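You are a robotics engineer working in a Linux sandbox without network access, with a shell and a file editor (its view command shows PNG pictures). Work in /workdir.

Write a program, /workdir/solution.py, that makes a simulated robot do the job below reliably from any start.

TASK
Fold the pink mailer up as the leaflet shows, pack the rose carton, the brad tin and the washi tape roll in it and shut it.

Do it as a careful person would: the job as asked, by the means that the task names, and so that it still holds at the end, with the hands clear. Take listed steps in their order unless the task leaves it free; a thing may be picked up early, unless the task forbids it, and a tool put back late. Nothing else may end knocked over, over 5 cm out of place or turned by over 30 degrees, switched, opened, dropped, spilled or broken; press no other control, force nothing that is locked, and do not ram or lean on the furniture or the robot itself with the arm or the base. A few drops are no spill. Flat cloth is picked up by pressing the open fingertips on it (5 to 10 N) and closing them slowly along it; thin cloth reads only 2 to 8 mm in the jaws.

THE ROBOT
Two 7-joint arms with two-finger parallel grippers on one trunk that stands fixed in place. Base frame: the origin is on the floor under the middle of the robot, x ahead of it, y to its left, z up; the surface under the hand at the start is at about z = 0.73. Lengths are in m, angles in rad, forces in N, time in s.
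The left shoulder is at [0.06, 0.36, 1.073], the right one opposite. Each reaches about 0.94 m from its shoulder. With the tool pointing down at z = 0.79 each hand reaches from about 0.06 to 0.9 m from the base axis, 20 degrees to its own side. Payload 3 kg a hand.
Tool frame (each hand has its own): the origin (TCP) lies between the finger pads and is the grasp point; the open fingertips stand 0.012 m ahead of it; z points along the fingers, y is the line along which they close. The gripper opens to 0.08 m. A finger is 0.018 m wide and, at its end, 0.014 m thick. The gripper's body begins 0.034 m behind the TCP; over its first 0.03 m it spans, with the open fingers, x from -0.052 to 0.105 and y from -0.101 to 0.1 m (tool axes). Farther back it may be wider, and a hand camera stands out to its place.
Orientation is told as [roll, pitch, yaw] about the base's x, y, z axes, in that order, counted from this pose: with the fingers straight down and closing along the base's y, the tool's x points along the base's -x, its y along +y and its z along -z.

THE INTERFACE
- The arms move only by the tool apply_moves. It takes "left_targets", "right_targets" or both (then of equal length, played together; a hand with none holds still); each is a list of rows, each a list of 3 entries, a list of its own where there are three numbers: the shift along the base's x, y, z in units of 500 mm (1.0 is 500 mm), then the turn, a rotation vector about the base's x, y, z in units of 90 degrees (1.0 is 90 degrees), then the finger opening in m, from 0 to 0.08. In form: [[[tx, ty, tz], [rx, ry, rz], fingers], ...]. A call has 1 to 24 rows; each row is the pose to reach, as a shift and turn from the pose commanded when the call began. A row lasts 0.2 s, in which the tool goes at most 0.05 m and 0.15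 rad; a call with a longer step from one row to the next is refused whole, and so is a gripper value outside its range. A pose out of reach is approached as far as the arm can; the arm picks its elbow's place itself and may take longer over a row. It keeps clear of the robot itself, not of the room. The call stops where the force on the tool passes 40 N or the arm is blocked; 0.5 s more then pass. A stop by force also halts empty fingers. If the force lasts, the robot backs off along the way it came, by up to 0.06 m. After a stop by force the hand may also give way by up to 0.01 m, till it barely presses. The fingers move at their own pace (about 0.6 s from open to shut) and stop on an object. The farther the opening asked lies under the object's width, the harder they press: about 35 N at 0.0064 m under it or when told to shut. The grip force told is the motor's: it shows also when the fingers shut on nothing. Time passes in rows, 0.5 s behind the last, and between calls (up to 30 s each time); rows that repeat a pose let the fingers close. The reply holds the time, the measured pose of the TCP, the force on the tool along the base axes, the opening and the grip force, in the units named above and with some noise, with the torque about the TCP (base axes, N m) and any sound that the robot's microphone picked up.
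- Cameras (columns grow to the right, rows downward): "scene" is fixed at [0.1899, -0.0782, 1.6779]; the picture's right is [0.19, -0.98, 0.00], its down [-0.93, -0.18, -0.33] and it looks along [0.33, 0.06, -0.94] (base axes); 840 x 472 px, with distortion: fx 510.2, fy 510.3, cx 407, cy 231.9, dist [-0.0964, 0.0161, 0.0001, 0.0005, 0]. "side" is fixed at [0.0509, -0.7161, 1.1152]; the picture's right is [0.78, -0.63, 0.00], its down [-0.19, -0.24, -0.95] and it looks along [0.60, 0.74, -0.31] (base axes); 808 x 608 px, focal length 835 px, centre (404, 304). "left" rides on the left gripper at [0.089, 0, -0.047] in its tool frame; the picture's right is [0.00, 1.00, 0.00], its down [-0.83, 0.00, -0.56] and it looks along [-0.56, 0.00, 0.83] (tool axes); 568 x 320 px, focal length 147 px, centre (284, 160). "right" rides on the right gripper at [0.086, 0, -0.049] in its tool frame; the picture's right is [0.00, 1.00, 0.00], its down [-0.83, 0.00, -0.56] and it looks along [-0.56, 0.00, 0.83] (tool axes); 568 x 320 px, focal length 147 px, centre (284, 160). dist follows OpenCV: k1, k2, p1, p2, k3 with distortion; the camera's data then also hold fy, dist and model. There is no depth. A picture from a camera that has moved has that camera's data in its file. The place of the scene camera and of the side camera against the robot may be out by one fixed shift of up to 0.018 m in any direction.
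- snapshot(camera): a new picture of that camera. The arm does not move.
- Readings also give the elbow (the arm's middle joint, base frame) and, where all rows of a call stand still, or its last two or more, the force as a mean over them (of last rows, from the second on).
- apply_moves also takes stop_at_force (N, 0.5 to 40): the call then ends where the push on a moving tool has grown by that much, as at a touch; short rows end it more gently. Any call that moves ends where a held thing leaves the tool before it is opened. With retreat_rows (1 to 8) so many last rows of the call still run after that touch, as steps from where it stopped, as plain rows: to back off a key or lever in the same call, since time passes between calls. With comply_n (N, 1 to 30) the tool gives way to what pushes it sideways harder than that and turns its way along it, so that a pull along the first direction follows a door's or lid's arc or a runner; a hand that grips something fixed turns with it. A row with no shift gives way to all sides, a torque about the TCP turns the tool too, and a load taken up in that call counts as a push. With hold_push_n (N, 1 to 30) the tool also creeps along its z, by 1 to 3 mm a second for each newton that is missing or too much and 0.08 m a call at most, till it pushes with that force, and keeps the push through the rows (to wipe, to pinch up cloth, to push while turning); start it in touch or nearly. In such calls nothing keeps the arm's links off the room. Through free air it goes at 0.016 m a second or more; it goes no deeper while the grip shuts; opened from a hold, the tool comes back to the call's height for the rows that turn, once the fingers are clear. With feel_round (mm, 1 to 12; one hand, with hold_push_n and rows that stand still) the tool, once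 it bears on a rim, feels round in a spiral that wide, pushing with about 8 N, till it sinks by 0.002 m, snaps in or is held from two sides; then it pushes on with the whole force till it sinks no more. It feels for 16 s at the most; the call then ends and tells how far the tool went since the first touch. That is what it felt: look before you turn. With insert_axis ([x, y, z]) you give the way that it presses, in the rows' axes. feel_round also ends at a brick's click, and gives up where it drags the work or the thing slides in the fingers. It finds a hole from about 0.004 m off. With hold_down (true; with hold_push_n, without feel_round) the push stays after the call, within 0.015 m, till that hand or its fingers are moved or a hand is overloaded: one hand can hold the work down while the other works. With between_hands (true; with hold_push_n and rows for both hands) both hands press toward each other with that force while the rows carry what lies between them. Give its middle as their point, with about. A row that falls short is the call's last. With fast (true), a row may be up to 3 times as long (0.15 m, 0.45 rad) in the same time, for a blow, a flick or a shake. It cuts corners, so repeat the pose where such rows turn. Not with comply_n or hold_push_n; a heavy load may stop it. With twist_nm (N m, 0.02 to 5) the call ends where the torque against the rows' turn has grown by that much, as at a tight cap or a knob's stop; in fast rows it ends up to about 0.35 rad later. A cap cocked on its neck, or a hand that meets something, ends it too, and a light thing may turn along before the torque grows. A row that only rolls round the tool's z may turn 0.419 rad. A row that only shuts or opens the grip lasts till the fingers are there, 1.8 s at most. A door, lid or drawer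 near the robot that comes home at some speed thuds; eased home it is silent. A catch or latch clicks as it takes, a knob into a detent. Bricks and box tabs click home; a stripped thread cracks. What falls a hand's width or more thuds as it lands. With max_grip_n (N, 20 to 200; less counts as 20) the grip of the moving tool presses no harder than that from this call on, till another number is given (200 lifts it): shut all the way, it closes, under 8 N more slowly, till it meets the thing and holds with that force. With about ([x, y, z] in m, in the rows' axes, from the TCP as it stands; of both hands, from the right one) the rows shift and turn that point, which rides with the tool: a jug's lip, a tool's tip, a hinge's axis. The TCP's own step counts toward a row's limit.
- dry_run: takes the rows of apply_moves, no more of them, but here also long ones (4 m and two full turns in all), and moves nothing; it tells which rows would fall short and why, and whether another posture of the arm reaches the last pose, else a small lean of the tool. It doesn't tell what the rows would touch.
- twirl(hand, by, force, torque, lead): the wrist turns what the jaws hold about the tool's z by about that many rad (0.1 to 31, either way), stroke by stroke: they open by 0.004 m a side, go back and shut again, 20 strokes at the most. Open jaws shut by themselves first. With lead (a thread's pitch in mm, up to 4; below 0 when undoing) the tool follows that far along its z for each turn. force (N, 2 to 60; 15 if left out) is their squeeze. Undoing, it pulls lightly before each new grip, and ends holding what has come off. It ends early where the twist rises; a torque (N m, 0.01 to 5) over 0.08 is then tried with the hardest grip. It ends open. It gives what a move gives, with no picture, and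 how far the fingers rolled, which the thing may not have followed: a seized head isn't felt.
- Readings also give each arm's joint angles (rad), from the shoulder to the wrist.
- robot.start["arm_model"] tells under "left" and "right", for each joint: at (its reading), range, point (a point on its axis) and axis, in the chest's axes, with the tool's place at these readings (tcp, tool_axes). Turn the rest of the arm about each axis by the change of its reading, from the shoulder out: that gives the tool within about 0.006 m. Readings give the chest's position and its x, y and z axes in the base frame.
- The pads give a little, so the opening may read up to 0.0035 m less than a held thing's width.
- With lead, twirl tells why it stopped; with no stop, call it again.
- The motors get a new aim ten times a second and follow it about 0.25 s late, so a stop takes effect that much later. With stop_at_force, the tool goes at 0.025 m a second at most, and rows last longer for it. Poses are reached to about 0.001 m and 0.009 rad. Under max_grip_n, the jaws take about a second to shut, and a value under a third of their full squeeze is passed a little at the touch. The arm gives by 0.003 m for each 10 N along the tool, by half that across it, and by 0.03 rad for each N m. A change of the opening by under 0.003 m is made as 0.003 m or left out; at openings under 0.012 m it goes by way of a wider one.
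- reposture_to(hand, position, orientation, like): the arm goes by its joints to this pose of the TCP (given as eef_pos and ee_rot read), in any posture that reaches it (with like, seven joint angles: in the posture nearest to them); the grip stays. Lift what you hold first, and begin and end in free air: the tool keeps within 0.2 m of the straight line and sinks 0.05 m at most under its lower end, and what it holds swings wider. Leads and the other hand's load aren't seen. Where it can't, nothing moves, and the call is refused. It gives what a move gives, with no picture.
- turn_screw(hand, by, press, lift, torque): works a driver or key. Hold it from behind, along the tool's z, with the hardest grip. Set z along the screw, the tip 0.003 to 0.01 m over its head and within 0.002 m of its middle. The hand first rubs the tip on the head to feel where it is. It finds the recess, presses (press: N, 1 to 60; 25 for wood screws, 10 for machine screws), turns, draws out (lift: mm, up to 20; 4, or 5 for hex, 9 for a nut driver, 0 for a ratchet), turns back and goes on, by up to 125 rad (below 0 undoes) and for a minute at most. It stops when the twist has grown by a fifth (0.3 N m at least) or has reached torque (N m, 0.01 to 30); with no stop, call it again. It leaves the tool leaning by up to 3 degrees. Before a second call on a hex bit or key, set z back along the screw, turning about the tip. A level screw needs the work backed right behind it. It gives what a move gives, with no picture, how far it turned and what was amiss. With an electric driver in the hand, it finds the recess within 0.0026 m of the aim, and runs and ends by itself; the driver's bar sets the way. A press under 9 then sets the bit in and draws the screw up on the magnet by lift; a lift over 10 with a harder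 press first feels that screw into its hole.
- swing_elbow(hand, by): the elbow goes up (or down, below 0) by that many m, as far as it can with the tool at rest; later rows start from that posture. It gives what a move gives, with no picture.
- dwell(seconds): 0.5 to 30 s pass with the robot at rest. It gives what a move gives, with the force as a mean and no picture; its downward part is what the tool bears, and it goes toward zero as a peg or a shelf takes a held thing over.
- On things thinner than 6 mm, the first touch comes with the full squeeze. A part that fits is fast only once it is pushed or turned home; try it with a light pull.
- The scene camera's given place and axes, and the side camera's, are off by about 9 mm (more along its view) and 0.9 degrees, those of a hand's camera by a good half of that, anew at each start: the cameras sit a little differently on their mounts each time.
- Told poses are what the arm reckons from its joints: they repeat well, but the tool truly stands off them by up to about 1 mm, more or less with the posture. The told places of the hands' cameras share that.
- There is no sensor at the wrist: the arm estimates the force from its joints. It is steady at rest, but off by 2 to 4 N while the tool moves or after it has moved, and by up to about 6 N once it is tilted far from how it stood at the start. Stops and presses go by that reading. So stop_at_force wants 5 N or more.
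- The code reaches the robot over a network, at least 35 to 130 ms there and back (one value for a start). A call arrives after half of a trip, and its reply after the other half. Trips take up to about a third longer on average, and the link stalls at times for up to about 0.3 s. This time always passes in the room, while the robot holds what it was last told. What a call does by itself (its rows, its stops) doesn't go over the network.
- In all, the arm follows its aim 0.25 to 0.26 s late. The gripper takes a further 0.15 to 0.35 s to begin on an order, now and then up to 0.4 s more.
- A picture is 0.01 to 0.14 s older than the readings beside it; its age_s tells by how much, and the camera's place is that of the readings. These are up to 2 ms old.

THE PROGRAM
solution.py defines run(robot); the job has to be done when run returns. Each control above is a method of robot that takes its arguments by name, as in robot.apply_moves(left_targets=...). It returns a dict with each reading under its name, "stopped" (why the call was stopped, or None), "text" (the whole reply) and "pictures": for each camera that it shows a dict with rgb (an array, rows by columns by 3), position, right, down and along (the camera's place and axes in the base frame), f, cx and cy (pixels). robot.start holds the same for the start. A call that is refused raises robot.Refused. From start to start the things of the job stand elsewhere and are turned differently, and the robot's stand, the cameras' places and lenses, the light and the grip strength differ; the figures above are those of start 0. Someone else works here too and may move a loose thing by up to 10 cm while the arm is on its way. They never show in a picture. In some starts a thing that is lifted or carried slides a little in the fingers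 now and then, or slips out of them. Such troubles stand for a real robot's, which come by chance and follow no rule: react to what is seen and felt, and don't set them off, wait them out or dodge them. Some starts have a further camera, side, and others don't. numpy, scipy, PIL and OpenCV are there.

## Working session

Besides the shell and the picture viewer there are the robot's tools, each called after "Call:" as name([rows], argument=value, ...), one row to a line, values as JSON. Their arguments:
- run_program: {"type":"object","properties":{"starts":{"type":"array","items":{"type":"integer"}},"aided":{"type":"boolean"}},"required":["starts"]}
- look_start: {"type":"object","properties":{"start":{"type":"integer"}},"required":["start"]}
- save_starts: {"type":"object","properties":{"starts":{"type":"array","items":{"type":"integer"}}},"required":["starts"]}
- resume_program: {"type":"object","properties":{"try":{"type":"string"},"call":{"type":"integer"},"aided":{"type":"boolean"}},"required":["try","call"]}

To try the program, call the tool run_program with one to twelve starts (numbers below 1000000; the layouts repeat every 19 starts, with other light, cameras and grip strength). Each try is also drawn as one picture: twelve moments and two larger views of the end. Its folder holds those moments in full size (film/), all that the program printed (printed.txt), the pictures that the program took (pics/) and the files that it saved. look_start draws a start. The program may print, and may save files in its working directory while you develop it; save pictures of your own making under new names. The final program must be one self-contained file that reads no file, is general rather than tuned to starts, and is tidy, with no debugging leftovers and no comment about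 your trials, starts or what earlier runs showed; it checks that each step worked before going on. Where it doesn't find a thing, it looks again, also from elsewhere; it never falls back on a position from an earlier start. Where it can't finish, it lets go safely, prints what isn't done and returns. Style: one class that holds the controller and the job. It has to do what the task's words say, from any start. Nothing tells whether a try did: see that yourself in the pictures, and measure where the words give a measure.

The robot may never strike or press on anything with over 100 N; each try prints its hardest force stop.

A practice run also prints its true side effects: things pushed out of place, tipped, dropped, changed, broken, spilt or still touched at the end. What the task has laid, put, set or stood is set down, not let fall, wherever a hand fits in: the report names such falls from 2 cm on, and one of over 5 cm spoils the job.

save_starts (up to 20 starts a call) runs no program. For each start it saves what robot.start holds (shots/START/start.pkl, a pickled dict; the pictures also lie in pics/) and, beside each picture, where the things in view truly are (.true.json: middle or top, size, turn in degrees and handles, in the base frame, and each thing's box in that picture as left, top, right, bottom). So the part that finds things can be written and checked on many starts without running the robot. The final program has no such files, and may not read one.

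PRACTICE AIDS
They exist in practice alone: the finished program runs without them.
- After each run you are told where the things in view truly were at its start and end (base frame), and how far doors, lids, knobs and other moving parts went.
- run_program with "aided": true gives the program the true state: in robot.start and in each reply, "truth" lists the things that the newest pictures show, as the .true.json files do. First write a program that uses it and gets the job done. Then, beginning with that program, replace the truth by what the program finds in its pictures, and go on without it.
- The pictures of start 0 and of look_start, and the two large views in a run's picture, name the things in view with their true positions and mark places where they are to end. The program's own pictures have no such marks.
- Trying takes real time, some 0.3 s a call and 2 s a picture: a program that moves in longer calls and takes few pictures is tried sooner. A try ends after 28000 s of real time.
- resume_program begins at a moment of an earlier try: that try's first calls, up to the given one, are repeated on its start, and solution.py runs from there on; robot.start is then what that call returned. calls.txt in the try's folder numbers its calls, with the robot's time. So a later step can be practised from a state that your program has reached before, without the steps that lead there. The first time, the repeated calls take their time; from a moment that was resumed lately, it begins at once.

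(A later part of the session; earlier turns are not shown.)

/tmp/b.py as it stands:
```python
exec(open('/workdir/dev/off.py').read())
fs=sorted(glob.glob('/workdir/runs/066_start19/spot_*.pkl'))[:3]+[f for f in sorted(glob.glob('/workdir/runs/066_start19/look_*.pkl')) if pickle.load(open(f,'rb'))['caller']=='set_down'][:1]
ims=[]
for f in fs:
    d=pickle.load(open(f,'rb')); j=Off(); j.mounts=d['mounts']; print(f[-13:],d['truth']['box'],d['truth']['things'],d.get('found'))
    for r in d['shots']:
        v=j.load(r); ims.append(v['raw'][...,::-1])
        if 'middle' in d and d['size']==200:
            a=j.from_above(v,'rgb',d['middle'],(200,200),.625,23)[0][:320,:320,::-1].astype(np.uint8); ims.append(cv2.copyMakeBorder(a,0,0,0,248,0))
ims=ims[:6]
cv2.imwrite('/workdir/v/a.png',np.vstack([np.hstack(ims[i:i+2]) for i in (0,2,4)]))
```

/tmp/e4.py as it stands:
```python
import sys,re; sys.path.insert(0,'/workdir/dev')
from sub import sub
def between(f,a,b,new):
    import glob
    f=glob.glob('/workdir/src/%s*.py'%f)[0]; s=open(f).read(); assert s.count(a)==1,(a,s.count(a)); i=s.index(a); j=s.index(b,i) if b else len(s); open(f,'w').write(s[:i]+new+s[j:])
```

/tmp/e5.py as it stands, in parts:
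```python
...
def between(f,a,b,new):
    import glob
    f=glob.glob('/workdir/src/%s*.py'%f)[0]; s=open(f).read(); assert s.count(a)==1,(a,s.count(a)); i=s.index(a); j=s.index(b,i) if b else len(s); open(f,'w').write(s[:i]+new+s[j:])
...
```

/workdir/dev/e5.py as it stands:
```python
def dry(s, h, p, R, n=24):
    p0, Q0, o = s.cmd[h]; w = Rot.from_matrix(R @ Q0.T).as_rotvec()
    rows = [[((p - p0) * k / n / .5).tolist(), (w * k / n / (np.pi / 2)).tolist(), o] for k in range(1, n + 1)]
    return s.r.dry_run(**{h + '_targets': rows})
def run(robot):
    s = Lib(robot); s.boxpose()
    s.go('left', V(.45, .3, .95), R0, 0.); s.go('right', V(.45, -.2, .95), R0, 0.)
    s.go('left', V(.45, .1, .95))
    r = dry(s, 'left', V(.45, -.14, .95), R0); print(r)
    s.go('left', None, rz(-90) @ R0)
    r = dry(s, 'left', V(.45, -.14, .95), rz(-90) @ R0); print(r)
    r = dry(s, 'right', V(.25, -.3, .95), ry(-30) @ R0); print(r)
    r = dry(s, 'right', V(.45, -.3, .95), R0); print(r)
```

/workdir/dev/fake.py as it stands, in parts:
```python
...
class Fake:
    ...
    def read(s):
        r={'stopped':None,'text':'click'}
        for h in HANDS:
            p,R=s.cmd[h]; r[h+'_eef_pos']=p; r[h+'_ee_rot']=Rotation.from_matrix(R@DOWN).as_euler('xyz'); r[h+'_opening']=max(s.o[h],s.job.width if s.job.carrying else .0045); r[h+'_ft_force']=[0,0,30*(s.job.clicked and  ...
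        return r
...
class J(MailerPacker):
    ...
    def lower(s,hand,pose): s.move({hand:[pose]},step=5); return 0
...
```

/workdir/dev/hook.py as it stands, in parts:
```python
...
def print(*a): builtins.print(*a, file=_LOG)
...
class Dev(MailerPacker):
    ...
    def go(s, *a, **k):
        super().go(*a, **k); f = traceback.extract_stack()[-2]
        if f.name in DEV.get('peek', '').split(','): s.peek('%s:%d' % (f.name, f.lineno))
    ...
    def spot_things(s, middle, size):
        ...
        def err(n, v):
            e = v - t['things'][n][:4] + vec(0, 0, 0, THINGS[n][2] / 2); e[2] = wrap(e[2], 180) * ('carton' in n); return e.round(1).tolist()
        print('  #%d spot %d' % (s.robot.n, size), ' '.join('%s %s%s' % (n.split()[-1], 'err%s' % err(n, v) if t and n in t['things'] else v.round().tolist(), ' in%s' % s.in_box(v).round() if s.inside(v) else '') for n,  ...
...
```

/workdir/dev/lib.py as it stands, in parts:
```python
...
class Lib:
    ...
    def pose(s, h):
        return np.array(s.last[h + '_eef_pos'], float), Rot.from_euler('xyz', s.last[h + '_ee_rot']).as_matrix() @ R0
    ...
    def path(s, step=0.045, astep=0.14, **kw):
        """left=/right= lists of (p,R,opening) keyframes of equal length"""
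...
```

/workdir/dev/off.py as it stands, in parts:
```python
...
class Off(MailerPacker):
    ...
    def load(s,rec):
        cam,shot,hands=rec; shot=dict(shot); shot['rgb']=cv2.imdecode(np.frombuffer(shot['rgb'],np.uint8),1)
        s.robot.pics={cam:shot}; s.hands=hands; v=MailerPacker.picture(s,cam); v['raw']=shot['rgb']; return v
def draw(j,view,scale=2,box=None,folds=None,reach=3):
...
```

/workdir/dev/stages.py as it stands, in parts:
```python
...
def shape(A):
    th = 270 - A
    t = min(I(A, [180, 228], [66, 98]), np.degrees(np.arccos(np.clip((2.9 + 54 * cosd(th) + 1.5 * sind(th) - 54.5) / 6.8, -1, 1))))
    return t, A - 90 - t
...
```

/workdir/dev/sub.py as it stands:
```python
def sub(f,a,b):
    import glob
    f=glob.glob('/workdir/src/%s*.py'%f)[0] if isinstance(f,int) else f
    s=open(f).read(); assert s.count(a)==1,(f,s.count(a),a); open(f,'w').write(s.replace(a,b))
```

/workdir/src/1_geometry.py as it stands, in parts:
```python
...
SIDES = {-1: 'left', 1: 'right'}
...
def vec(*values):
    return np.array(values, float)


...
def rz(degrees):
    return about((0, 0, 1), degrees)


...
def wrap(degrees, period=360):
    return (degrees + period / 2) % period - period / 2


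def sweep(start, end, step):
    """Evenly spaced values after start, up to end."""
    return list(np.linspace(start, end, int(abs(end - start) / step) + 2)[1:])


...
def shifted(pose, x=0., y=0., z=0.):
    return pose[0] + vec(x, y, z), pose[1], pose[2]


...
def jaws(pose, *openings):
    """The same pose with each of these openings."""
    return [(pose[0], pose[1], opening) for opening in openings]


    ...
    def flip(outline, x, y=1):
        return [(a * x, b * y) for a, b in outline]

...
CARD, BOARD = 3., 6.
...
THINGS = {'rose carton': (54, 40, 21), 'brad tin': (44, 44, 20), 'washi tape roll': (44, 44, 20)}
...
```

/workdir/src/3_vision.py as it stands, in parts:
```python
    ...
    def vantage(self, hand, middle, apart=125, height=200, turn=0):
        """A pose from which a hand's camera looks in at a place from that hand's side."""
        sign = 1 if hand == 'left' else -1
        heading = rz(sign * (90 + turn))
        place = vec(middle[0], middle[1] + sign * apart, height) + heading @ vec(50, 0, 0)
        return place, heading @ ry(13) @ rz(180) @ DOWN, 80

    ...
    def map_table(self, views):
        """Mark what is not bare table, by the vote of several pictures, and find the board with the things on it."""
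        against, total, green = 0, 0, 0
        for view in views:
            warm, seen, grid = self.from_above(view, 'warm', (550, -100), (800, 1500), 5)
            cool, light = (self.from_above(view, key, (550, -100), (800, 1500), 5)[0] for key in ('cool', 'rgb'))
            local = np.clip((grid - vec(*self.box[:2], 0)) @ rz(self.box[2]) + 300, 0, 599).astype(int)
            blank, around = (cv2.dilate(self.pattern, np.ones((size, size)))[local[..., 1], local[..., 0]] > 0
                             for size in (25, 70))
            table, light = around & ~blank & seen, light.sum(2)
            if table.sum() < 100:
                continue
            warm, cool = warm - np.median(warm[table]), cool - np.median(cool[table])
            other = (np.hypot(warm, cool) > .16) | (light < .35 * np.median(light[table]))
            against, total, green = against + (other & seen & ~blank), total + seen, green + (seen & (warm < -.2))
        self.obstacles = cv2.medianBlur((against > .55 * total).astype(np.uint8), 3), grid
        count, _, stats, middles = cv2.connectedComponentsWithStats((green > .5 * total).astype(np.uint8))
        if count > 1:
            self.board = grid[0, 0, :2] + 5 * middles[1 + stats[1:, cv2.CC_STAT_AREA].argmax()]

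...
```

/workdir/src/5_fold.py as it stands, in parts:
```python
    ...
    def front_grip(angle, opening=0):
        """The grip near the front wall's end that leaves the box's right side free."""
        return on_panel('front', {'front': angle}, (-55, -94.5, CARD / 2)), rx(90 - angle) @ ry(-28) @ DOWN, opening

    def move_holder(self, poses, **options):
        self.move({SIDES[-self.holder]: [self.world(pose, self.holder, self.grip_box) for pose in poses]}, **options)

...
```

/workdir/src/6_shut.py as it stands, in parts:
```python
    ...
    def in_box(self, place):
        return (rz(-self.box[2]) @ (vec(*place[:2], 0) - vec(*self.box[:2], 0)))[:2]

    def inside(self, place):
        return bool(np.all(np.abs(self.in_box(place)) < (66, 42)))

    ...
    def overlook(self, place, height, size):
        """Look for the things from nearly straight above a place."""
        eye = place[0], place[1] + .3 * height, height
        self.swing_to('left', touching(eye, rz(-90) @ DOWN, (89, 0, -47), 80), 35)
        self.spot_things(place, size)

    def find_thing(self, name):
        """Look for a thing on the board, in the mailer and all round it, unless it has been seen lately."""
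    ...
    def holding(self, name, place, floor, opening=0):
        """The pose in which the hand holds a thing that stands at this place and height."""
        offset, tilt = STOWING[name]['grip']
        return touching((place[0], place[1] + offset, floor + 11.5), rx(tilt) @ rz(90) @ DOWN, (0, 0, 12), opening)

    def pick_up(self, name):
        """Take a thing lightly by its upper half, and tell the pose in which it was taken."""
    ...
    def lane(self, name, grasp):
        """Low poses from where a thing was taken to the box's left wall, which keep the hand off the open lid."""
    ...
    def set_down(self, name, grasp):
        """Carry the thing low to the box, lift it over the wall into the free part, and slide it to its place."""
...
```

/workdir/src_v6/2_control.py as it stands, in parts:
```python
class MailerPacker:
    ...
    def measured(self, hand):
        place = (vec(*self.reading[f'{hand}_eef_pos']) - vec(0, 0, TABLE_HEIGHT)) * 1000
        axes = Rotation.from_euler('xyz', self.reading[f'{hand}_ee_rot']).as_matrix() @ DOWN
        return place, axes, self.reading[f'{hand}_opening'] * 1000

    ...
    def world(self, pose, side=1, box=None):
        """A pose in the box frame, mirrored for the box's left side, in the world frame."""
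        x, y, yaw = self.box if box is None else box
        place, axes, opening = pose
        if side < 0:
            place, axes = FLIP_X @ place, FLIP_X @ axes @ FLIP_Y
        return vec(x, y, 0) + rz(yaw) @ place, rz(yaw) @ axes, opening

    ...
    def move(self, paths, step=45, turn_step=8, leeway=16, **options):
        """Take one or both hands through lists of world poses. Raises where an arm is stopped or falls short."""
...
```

View /tmp/w.png

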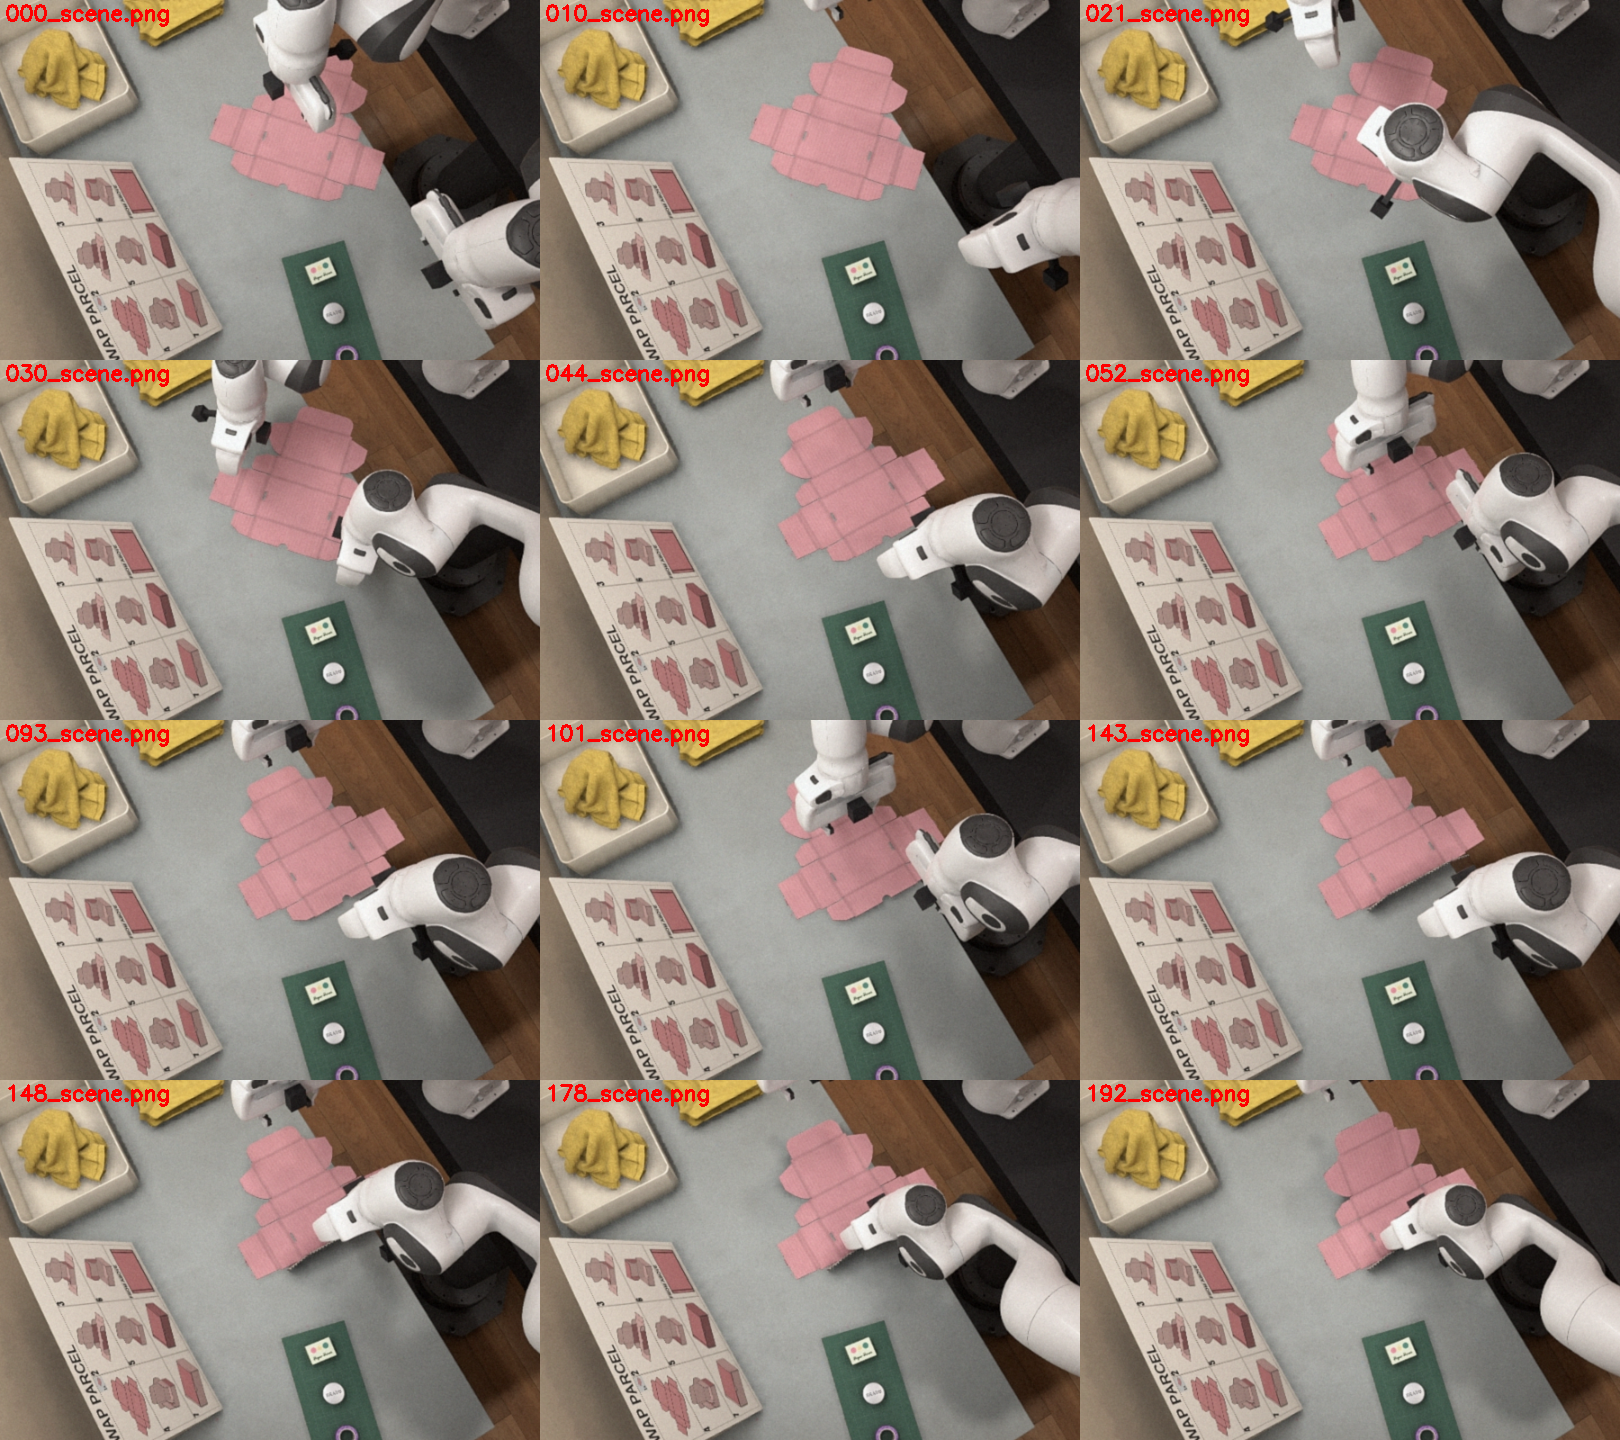

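```bash
cd /workdir; python3 - <<'EOF'
import glob,cv2,numpy as np,os,pickle
P=sorted(glob.glob('/workdir/runs/072_start137/pics/*_scene.png'))
ims=[]
for p in P[12:20]:
    im=cv2.imread(p); im=cv2.resize(im[70:470,100:700],None,fx=.9,fy=.9); cv2.putText(im,os.path.basename(p),(5,20),0,.7,(0,0,255),2); ims.append(im)
st=pickle.load(open(sorted(glob.glob('/workdir/runs/072_start137/state_*'))[0],'rb')); b,g=st['obstacles']
m=cv2.cvtColor(255-b*200,cv2.COLOR_GRAY2BGR); m=cv2.resize(m,None,fx=2,fy=2,interpolation=0)
def px(x,y): return int((x-g[0,0,0])/5*2),int((y-g[0,0,1])/5*2)
cv2.circle(m,px(496,-60),4,(0,0,255),-1); cv2.rectangle(m,px(496-75,-60-290),px(496+110,-60+215),(0,0,255),1)
m=np.ascontiguousarray(np.flip(m.transpose(1,0,2),(0,1))); c=np.zeros_like(ims[0]); c[:m.shape[0],:540]=m[:,30:570]; ims.append(c)
cv2.imwrite('/tmp/w.png',np.vstack([np.hstack(ims[i:i+3]) for i in range(0,9,3)]))
EOF
```

```text
(no output)
```

View /tmp/w.png

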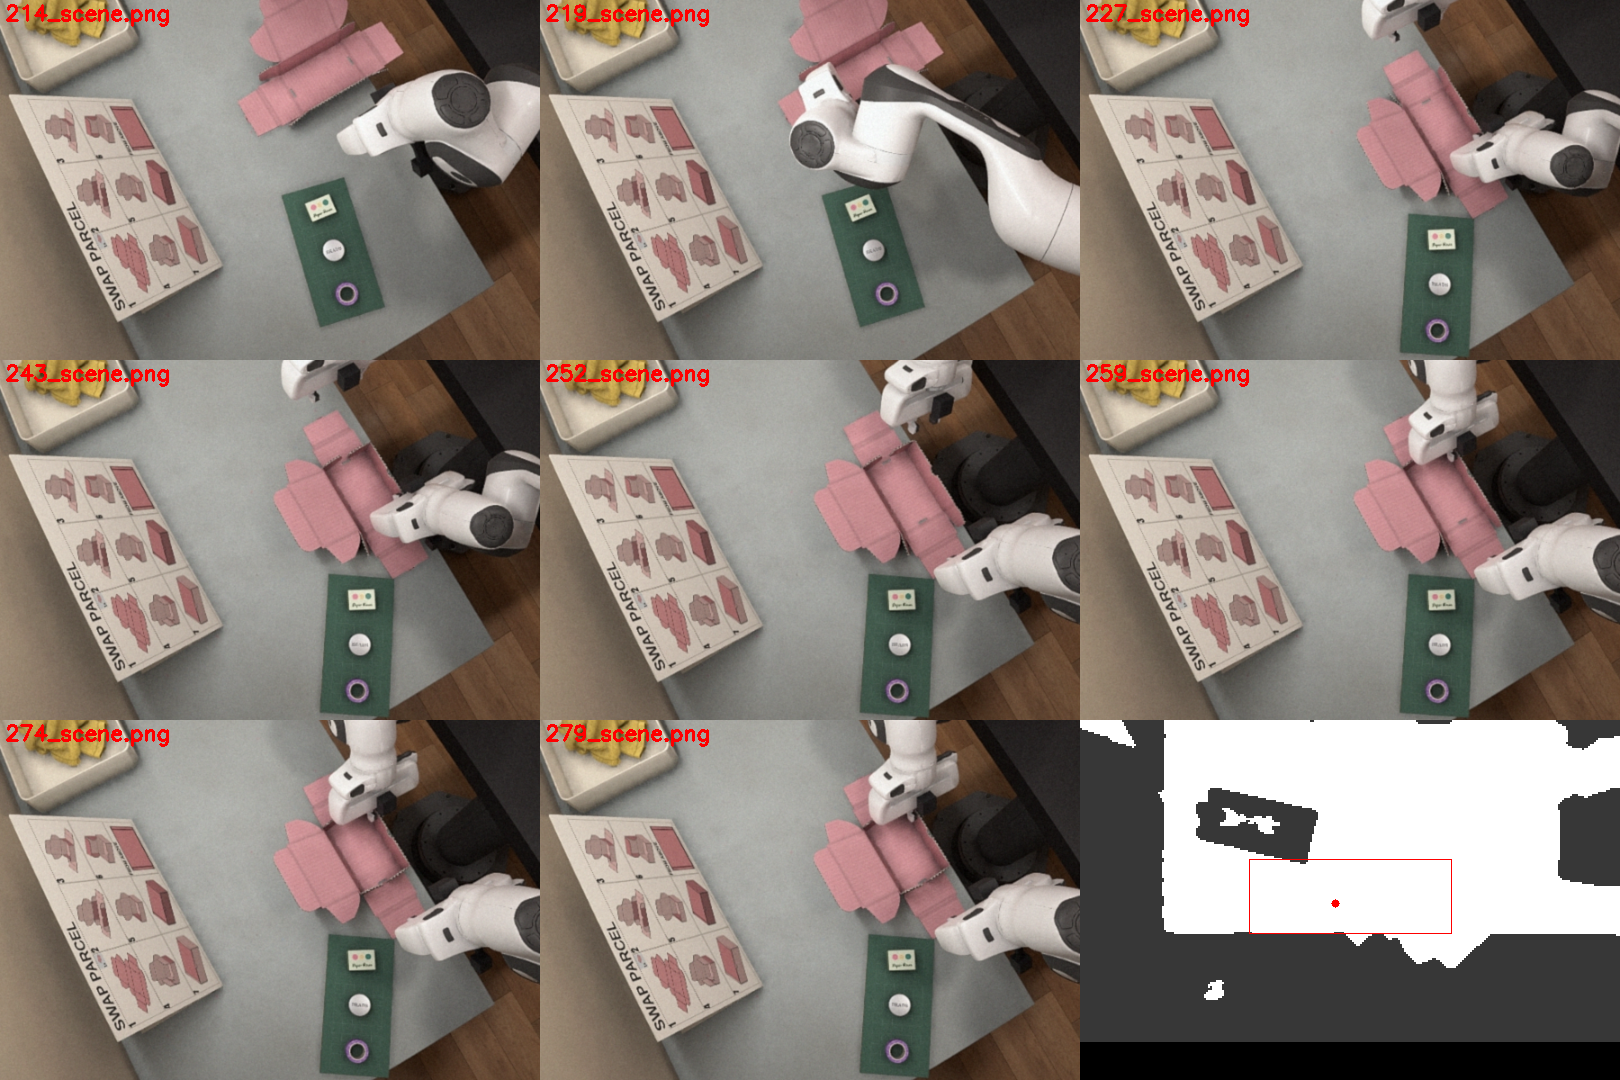

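```bash
cd /workdir; cat /tmp/e4.py > /tmp/e5.py; cat >> /tmp/e5.py <<'EOF'
between(5,'        """Slide the mailer by its front wall to a spot, the free','        self.move_holder([shifted(grip, z=-3)], step=2)','''        """Slide the mailer by its front wall to a spot, the free hand keeping it in view.

        Its left flap swings out wide in a turn, so it goes to the left only once it is turned."""
        start, held, grip = self.box.copy(), self.grip_box.copy(), self.front_grip(self.grip_angle)
        hand, worker = SIDES[-self.holder], SIDES[self.holder]
        way = vec(*(spot - start[:2]), wrap(yaw - start[2]))
        if np.abs(way).max() > 4:
            paths, turning = {hand: [], worker: []}, vec(way[0], min(way[1], 0), way[2])
            shares = sweep(0, 1, 1 / max(np.hypot(*turning[:2]) / 25, abs(way[2]) / 5, 1))
            for shift in [share * turning for share in shares] + [way]:
                self.box = start + shift
                self.grip_box = self.box + rz(shift[2]) @ (held - start)
                paths[hand].append(self.world(grip, self.holder, self.grip_box))
                paths[worker].append(self.vantage(worker, self.box))
            self.move(paths, step=25)
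''')
between(6,'    def find_thing(self, name):','    def holding(self','''    def find_thing(self, name):
        """Look for a thing on and beyond the board, in the mailer and all round it, unless it has been seen lately."""
        places = [] if self.board is None else [self.board, self.board + (0, 140)]
        places += [self.box[:2] + offset for offset in ((0, 0), (0, 190), (130, 300), (-90, 300), (0, 430), (-110, 60))]
        for place in places:
            if name not in self.things:
                self.overlook(place, 300, 400)
        if name not in self.things:
            raise RuntimeError(f'the {name} was not found')

    def choose_grip(self, name):
        """A frame at a thing, with its X along a line on which the fingers have room to close, and the width there."""
        def room(grip):
            reach = (rz(self.box[2] + grip[0]) @ vec(grip[1] / 2 + 16, 0, 0))[:2]
            fingers = place[:2] - reach, place[:2] + reach
            others = [other[:2] for key, other in self.things.items() if key != name]
            return min(0, *[np.linalg.norm(finger - other) - 38 for finger in fingers for other in others],
                       *[(np.abs(self.in_box(finger)) - (102, 72)).max() for finger in fingers])

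        place, (length, width) = self.things[name], THINGS[name]
        if length == width:
            grips = [(turn, width) for turn in (0, -45, 45, -80, -100)]
        else:
            grips = [(wrap(place[2] + turn - self.box[2] + 45, 180) - 45, size) for turn, size in ((90, width), (0, length))]
        turn, size = grips[0] if self.inside(place) else max(grips, key=room)
        return vec(*place[:2], self.box[2] + turn), size

''')
sub(1,"THINGS = {'rose carton': (54, 40, 21), 'brad tin': (44, 44, 20), 'washi tape roll': (44, 44, 20)}","THINGS = {'rose carton': (54, 40), 'brad tin': (44, 44), 'washi tape roll': (44, 44)}")
between(6,'        """Take a thing lightly by its upper half','        within = self.inside','''        """Take a thing lightly by its upper half. Tells the pose in which it was taken, and the width that is held."""
        def above(height, room=18):
            frame, size = self.choose_grip(name)
            return self.world(self.holding(name, (0, 0), self.things[name][3] + height, size + room), box=frame)

''')
sub(6,"""        del self.things[name]
""","""        width = self.choose_grip(name)[1]
        del self.things[name]
""")
sub(6,"if abs(self.measured('left')[2] - THINGS[name][1]) > 6:","if abs(self.measured('left')[2] - width) > 6:")
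sub(6,"        return jaws(grasp, 0)[0]\n","        return jaws(grasp, 0)[0], width\n")
between(6,'    def stow(self, name):',"        if name == 'rose carton':\n            self.go('left', [self.holding(name, (22, 26)",'''    def aside(self, grasp):
        """A pose beside a grasp, across the line of the jaws and away from whatever stands nearest."""
        offset = min((grasp[0][:2] - other[:2] for other in (self.box, *self.things.values())), key=np.linalg.norm)
        across = np.cross(grasp[1][:, 1], vec(0, 0, 1))
        return shifted(grasp, *(25 * np.sign(across[:2] @ offset) * across))

    def stow(self, name):
        """Put a thing into the box, or back where it was if it does not go in.

        A carton that only leaves room for a grip on its ends is just set aside, to be taken again by its sides."""
        def release(room):
            self.laden = False
            loose = jaws(self.aim['left'], width + room)[0]
            self.move({'left': [loose] * 3 + [shifted(loose, z=85)]}, step=20)
            self.move({'left': jaws(self.aim['left'], 0, 0, 0)}, max_grip_n=200)

        def put_by(way, pose):
            self.move({'left': way + [shifted(pose, z=12)]}, step=25)
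            self.lower('left', shifted(pose, z=-BOARD))
            release(8)

        grasp, width = self.pick_up(name)
        self.laden = True
        if width > THINGS[name][1]:
            put_by([shifted(grasp, z=12)], self.aside(grasp))
            return
        try:
            self.set_down(name, grasp)
        except RuntimeError:
            if self.measured('left')[2] > 30:
                way = [self.aim['left']] + self.lane(name, grasp)[::-1]
                put_by([shifted(pose, z=100 - pose[0][2]) for pose in way], grasp)
            raise
        release(4)
''')
EOF
python3 /tmp/e5.py; grep -n 'THINGS\[' src/*.py dev/*.py | cut -c1-170; sed -i 's/THINGS\[n\]\[2\] \/ 2/10.25/' dev/hook.py
```

```text
src/6_shut.py:42:        place, (length, width) = self.things[name], THINGS[name]
src/6_shut.py:130:        if width > THINGS[name][1]:
dev/fake.py:79:    def pick_up(s,name): s.width=THINGS[name][1]/1000; return super().pick_up(name)
dev/hook.py:100:            e = v - t['things'][n][:4] + vec(0, 0, 0, THINGS[n][2] / 2); e[2] = wrap(e[2], 180) * ('carton' in n); return e.round(1).tolist()
```

```bash
cd /workdir; cat > /tmp/lk.py <<'EOF'
exec(open('/workdir/dev/off.py').read())
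rows=[]
for f in sys.argv[1:]:
    f=glob.glob('/workdir/runs/'+f)[0]; D=f.rsplit('/',1)[0]
    j=Off(); [j.load(r) for r in pickle.load(open(glob.glob(D+'/find_*.pkl')[0],'rb'))['shots'][:3]]
    d=pickle.load(open(f,'rb')); j.mounts=d['mounts']; V=[j.load(r) for r in d['shots']]; j.box,j.folds=d['after']
    rows.append(np.hstack([cv2.resize(draw(j,v,2),None,fx=.75,fy=.75,interpolation=cv2.INTER_AREA) for v in V[:2]]))
    print(f[14:],d['caller'],{k:round(v) for k,v in j.folds.items()})
cv2.imwrite('/tmp/w.png',np.vstack(rows))
EOF
python3 /tmp/lk.py 072_start120/look_0368.pkl; grep -h 'roll_side_in' runs/07[012]*/log.txt | grep -o 'q=[0-9.]*' | sort | uniq -c | head -12;  grep -h ' q=0.[345]' runs/07[012]*/log.txt | cut -c1-100
```

```text
072_start120/look_0368.pkl roll_side_in {'front': 89, 'back': 88, 'lid': -47, 'tuck': 1, 'left front ear': 90, 'left back ear': 90, 'left wing': -1, 'left outer': 90, 'left top': 90, 'left inner': 90, 'right front ear': 90, 'right back ear': 90, 'right wing': 0, 'right outer': 90, 'right top': 90, 'right inner': 90}
      1 q=0.42
      1 q=0.45
      2 q=0.49
      3 q=0.52
      1 q=0.53
      1 q=0.54
      2 q=0.56
      3 q=0.57
      2 q=0.58
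      4 q=0.59
      4 q=0.61
      1 q=0.62
  #372 t=522 carry 1.3s q=0.55  [ 479. -216.  -90.] tilt 1 moved [-1. -1.  0.] err [ 1.7 -1.1  0.5] 
  #354 t=492 carry 1.2s q=0.54  [495. -96. -90.] tilt 2 moved [ 0. -1.  0.] err [ 2.4  1.2 -0.5] |  
  #382 t=534 roll_side_in 1.4s q=0.59  [495. -96. -90.] tilt 1 moved [-2.4 -1.2  0.5] err [ 1.9  0.9
  #387 t=538 carry 1.3s q=0.57  [478. -61. -90.] tilt 1 moved [-2. -1. -0.] err [ 2.3 -1.5  0.4] |  
  #370 t=513 carry 1.2s q=0.57  [ 497. -235.  -90.] tilt 1 moved [2. 0. 0.] err [-1.2  0.1  0.1] |  
  #392 t=535 carry 1.4s q=0.56  [ 480. -166.  -89.] tilt 1 moved [ 0. -1.  1.] err [-0.2  0.8 -0.8] 
  #156 t=206 measure 1.8s q=0.59  [ 487. -140. -180.]  moved [ 1.3 -0.3 -0.4] err [-1.  -1.1  0.3] |
  #383 t=563 roll_side_in 1.4s q=0.58  [ 495. -274.  -90.] tilt 1 moved [ 0.9  0.6 -0.3] err [-0.7 -
  #388 t=568 carry 1.2s q=0.58  [ 480. -214.  -90.] tilt 1 moved [0. 1. 0.] err [-0.6 -0.6 -0. ] |  
  #407 t=579 roll_side_in 1.4s q=0.56  [ 495. -164.  -90.] tilt 1 moved [ 0.5  0.5 -0.3] err [-0.3 -
  #372 t=522 roll_side_in 1.4s q=0.57  [ 490. -259.  -90.] tilt 1 moved [-0.   0.7 -0.5] err [ 0.2 -
  #377 t=525 carry 1.3s q=0.51  [ 480. -254.  -90.] tilt 1 moved [0. 1. 0.] err [ 0.  -0.8 -0.2] |  
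  #385 t=522 roll_side_in 1.4s q=0.53  [ 489. -126.  -90.] tilt 1 moved [-0.9 -1.4 -0.2] err [ 0.1  
  #390 t=526 carry 1.3s q=0.50  [ 465. -120.  -90.] tilt 1 moved [0. 0. 0.] err [0.2 0.4 0.2] |  | 
  #341 t=503 carry 1.2s q=0.59  [ 495. -126.  -90.] tilt 1 moved [ 0. -1.  0.] err [ 0.6  1.  -0.3] 
  #369 t=545 roll_side_in 1.4s q=0.54  [ 495. -127.  -90.] tilt 1 moved [-0.6 -2.   0.3] err [ 1.2 -
  #374 t=549 carry 1.4s q=0.44  [434. -64. -90.] tilt 1 moved [-1.  1.  0.] err [ 0.9  1.2 -0.4] |  
  #170 t=236 measure 1.9s q=0.59  [ 486.  -85. -180.]  moved [0.9 0.6 0.3] err [-0.7  0.  -0.2] | ba
  #396 t=582 roll_side_in 1.3s q=0.59  [ 495. -180.  -90.] tilt 1 moved [-0.5 -0.7 -0.5] err [0.4 0.
  #401 t=586 carry 1.3s q=0.56  [ 435. -120.  -90.] tilt 1 moved [0. 0. 0.] err [-0.3  0.3  0.2] |  
  #371 t=538 roll_side_in 1.3s q=0.52  [ 490. -130.  -90.] tilt 1 moved [ 1.2  0.5 -0.2] err [-0.5 -
  #376 t=541 carry 1.2s q=0.55  [ 445. -104.  -90.] tilt 2 moved [ 0.  1. -0.] err [-0.5 -1.1  0.3] 
  #254 t=382 raise_side 1.4s q=0.55  [495. -60. -92.]  moved [ 0.7  2.  -0.2] err [ 0.2 -1.9  0.6] |
  #498 t=708 tuck_in 1.3s q=0.55  [431. -57. -90.]  moved [-0.4  2.4  0.1] err [-1.3 -1.3 -0.3] |  |
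  #162 t=220 measure 1.8s q=0.58  [ 485.  -77. -180.]  moved [ 1.1 -0.4  0.5] err [-1.   0.6 -0.3] |
  #389 t=555 roll_side_in 1.4s q=0.57  [ 495. -172.  -90.] tilt 1 moved [-0.7 -0.9 -0.1] err [ 0.4  
  #364 t=522 carry 1.2s q=0.58  [496. -61. -91.] tilt 1 moved [-0.7 -0.5  0.3] err [ 2.1  1.4 -0.3] 
  #394 t=572 roll_side_in 1.3s q=0.52  [500. -89. -90.] tilt 1 moved [0.6 1.4 0. ] err [-0.4 -0.9  0
  #363 t=538 roll_side_in 1.4s q=0.45  [ 495. -102.  -90.] tilt 1 moved [-0.7 -2.3  0.1] err [ 0.6  
  #368 t=542 carry 1.2s q=0.58  [435. -60. -90.] tilt 1 moved [0. 0. 0.] err [ 0.5 -0.6  0.2] |  | 
  #369 t=542 roll_side_in 1.3s q=0.57  [ 490. -266.  -90.] tilt 1 moved [-1.1 -2.4 -0.1] err [ 1.3 -
  #374 t=546 carry 1.3s q=0.55  [ 459. -208.  -90.] tilt 1 moved [-1.  2.  0.] err [ 1.1 -1.5  0. ] 
  #634 t=947 tuck_in 1.3s q=0.54  [ 426. -202. -108.]  moved [-1.   1.  -0.2] err [ 1.5 -0.9  0.1] |
  #368 t=530 roll_side_in 1.4s q=0.42 FAILED [ 495. -180.  -90.] tilt 1 moved [-0.6  0.  -0.2] err [
  #399 t=557 carry 1.2s q=0.47  [ 464. -119.  -90.] tilt 2 moved [-1.  1. -0.] err [ 1.5 -1.3  0. ] 
  #401 t=561 roll_side_in 1.3s q=0.59  [ 495. -310.  -90.] tilt 1 moved [-0.3  0.  -0.2] err [ 0.6 -
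  #364 t=524 roll_side_in 1.3s q=0.58  [ 495. -126.  -90.] tilt 1 moved [-0.3 -0.2  0.1] err [ 0.6 -
  #123 t=167 measure 2.0s q=0.59  [ 475.  -37. -180.]  moved [0.3 0.5 0.2] err [-0.3 -0.9 -0.2] | ba
  #148 t=215 hold_front 1.4s q=0.56  [ 473.  -40. -179.]  moved [-0.2  0.8  0. ] err [-0.1 -0.9 -0.1
  #369 t=545 roll_side_in 1.3s q=0.49  [ 495. -164.  -90.] tilt 1 moved [-1.6  0.3 -0.7] err [ 2.1 -
  #351 t=534 roll_side_in 1.4s q=0.52  [ 490. -256.  -90.] tilt 1 moved [-0.8 -0.7  0.2] err [ 0.6 -
  #360 t=551 roll_side_in 1.3s q=0.49  [ 495. -164.  -90.] tilt 1 moved [-0.3  0.5 -0.2] err [ 1.2 -
  #365 t=555 carry 1.2s q=0.47  [ 464. -104.  -90.] tilt 1 moved [-1.  1.  0.] err [ 1.1 -1.6  0. ] 
  #322 t=460 carry 1.3s q=0.57  [ 495. -271.  -90.] tilt 2 moved [ 0. -1.  0.] err [-0.4 -1.2 -0. ] 
  #346 t=498 roll_side_in 1.3s q=0.56  [ 495. -271.  -90.] tilt 1 moved [0.4 1.2 0. ] err [ 0.1  0.9
  #351 t=502 carry 1.2s q=0.58  [ 465. -211.  -90.] tilt 1 moved [ 0. -1. -0.] err [-0.3 -0.6  0.1] 
  #367 t=556 roll_side_in 1.4s q=0.59  [500. -82. -90.] tilt 1 moved [-0.1 -2.5  0.5] err [ 0.1  1.5
  #399 t=588 carry 1.1s q=0.59  [466. -59. -90.] tilt 1 moved [1. 1. 0.] err [-1.  -0.7  0.1] |  | 
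```

View /tmp/w.png

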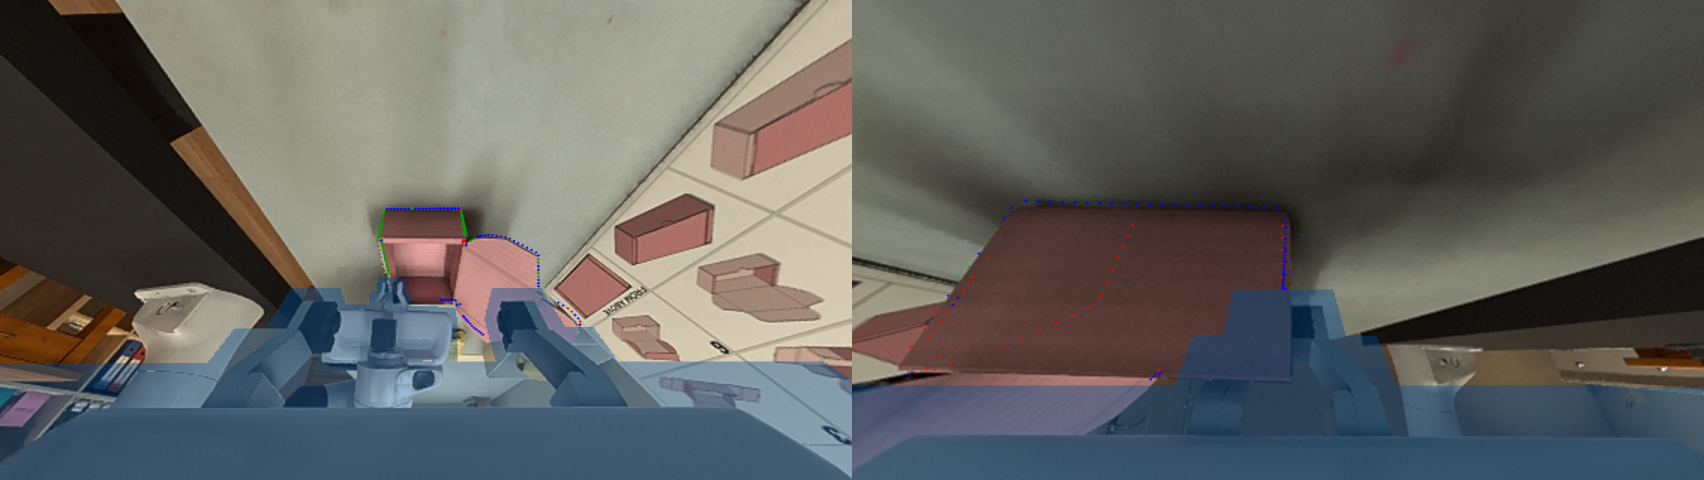

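```bash
cd /workdir; cat /tmp/e4.py > /tmp/e5.py; cat >> /tmp/e5.py <<'EOF'
sub(3,"        if match < .43:","        if match < (.3 if self.holder else .43):")
EOF
python3 /tmp/e5.py; python3 dev/fake.py 480 180 -450 480 -60 -120 2>&1 | tail -5 | cut -c1-200; python3 dev/b.py aided
```

```text
      ! hand 2.50 shut_lid:1473 > tuck_in:1466  | self.go('right', [astride(71, 44, -44), astride(72, 50, -56), astride(74, 50, -7
      ! hand 2.50 shut_lid:1473 > tuck_in:1467  | self.go('left', [pin(58)], -1, step=4)
      ! hand 10.25 shut_lid:1473 > tuck_in:1468  | self.go('left', [pin(62, 110)], -1, step=10)
      ! hand 12.63 shut_lid:1484 > stand_back:792  | self.swing_to(hand, self.vantage(hand, (max(self.box[0], 400), self.box[1])), 40
The mailer is folded, packed and shut.
```

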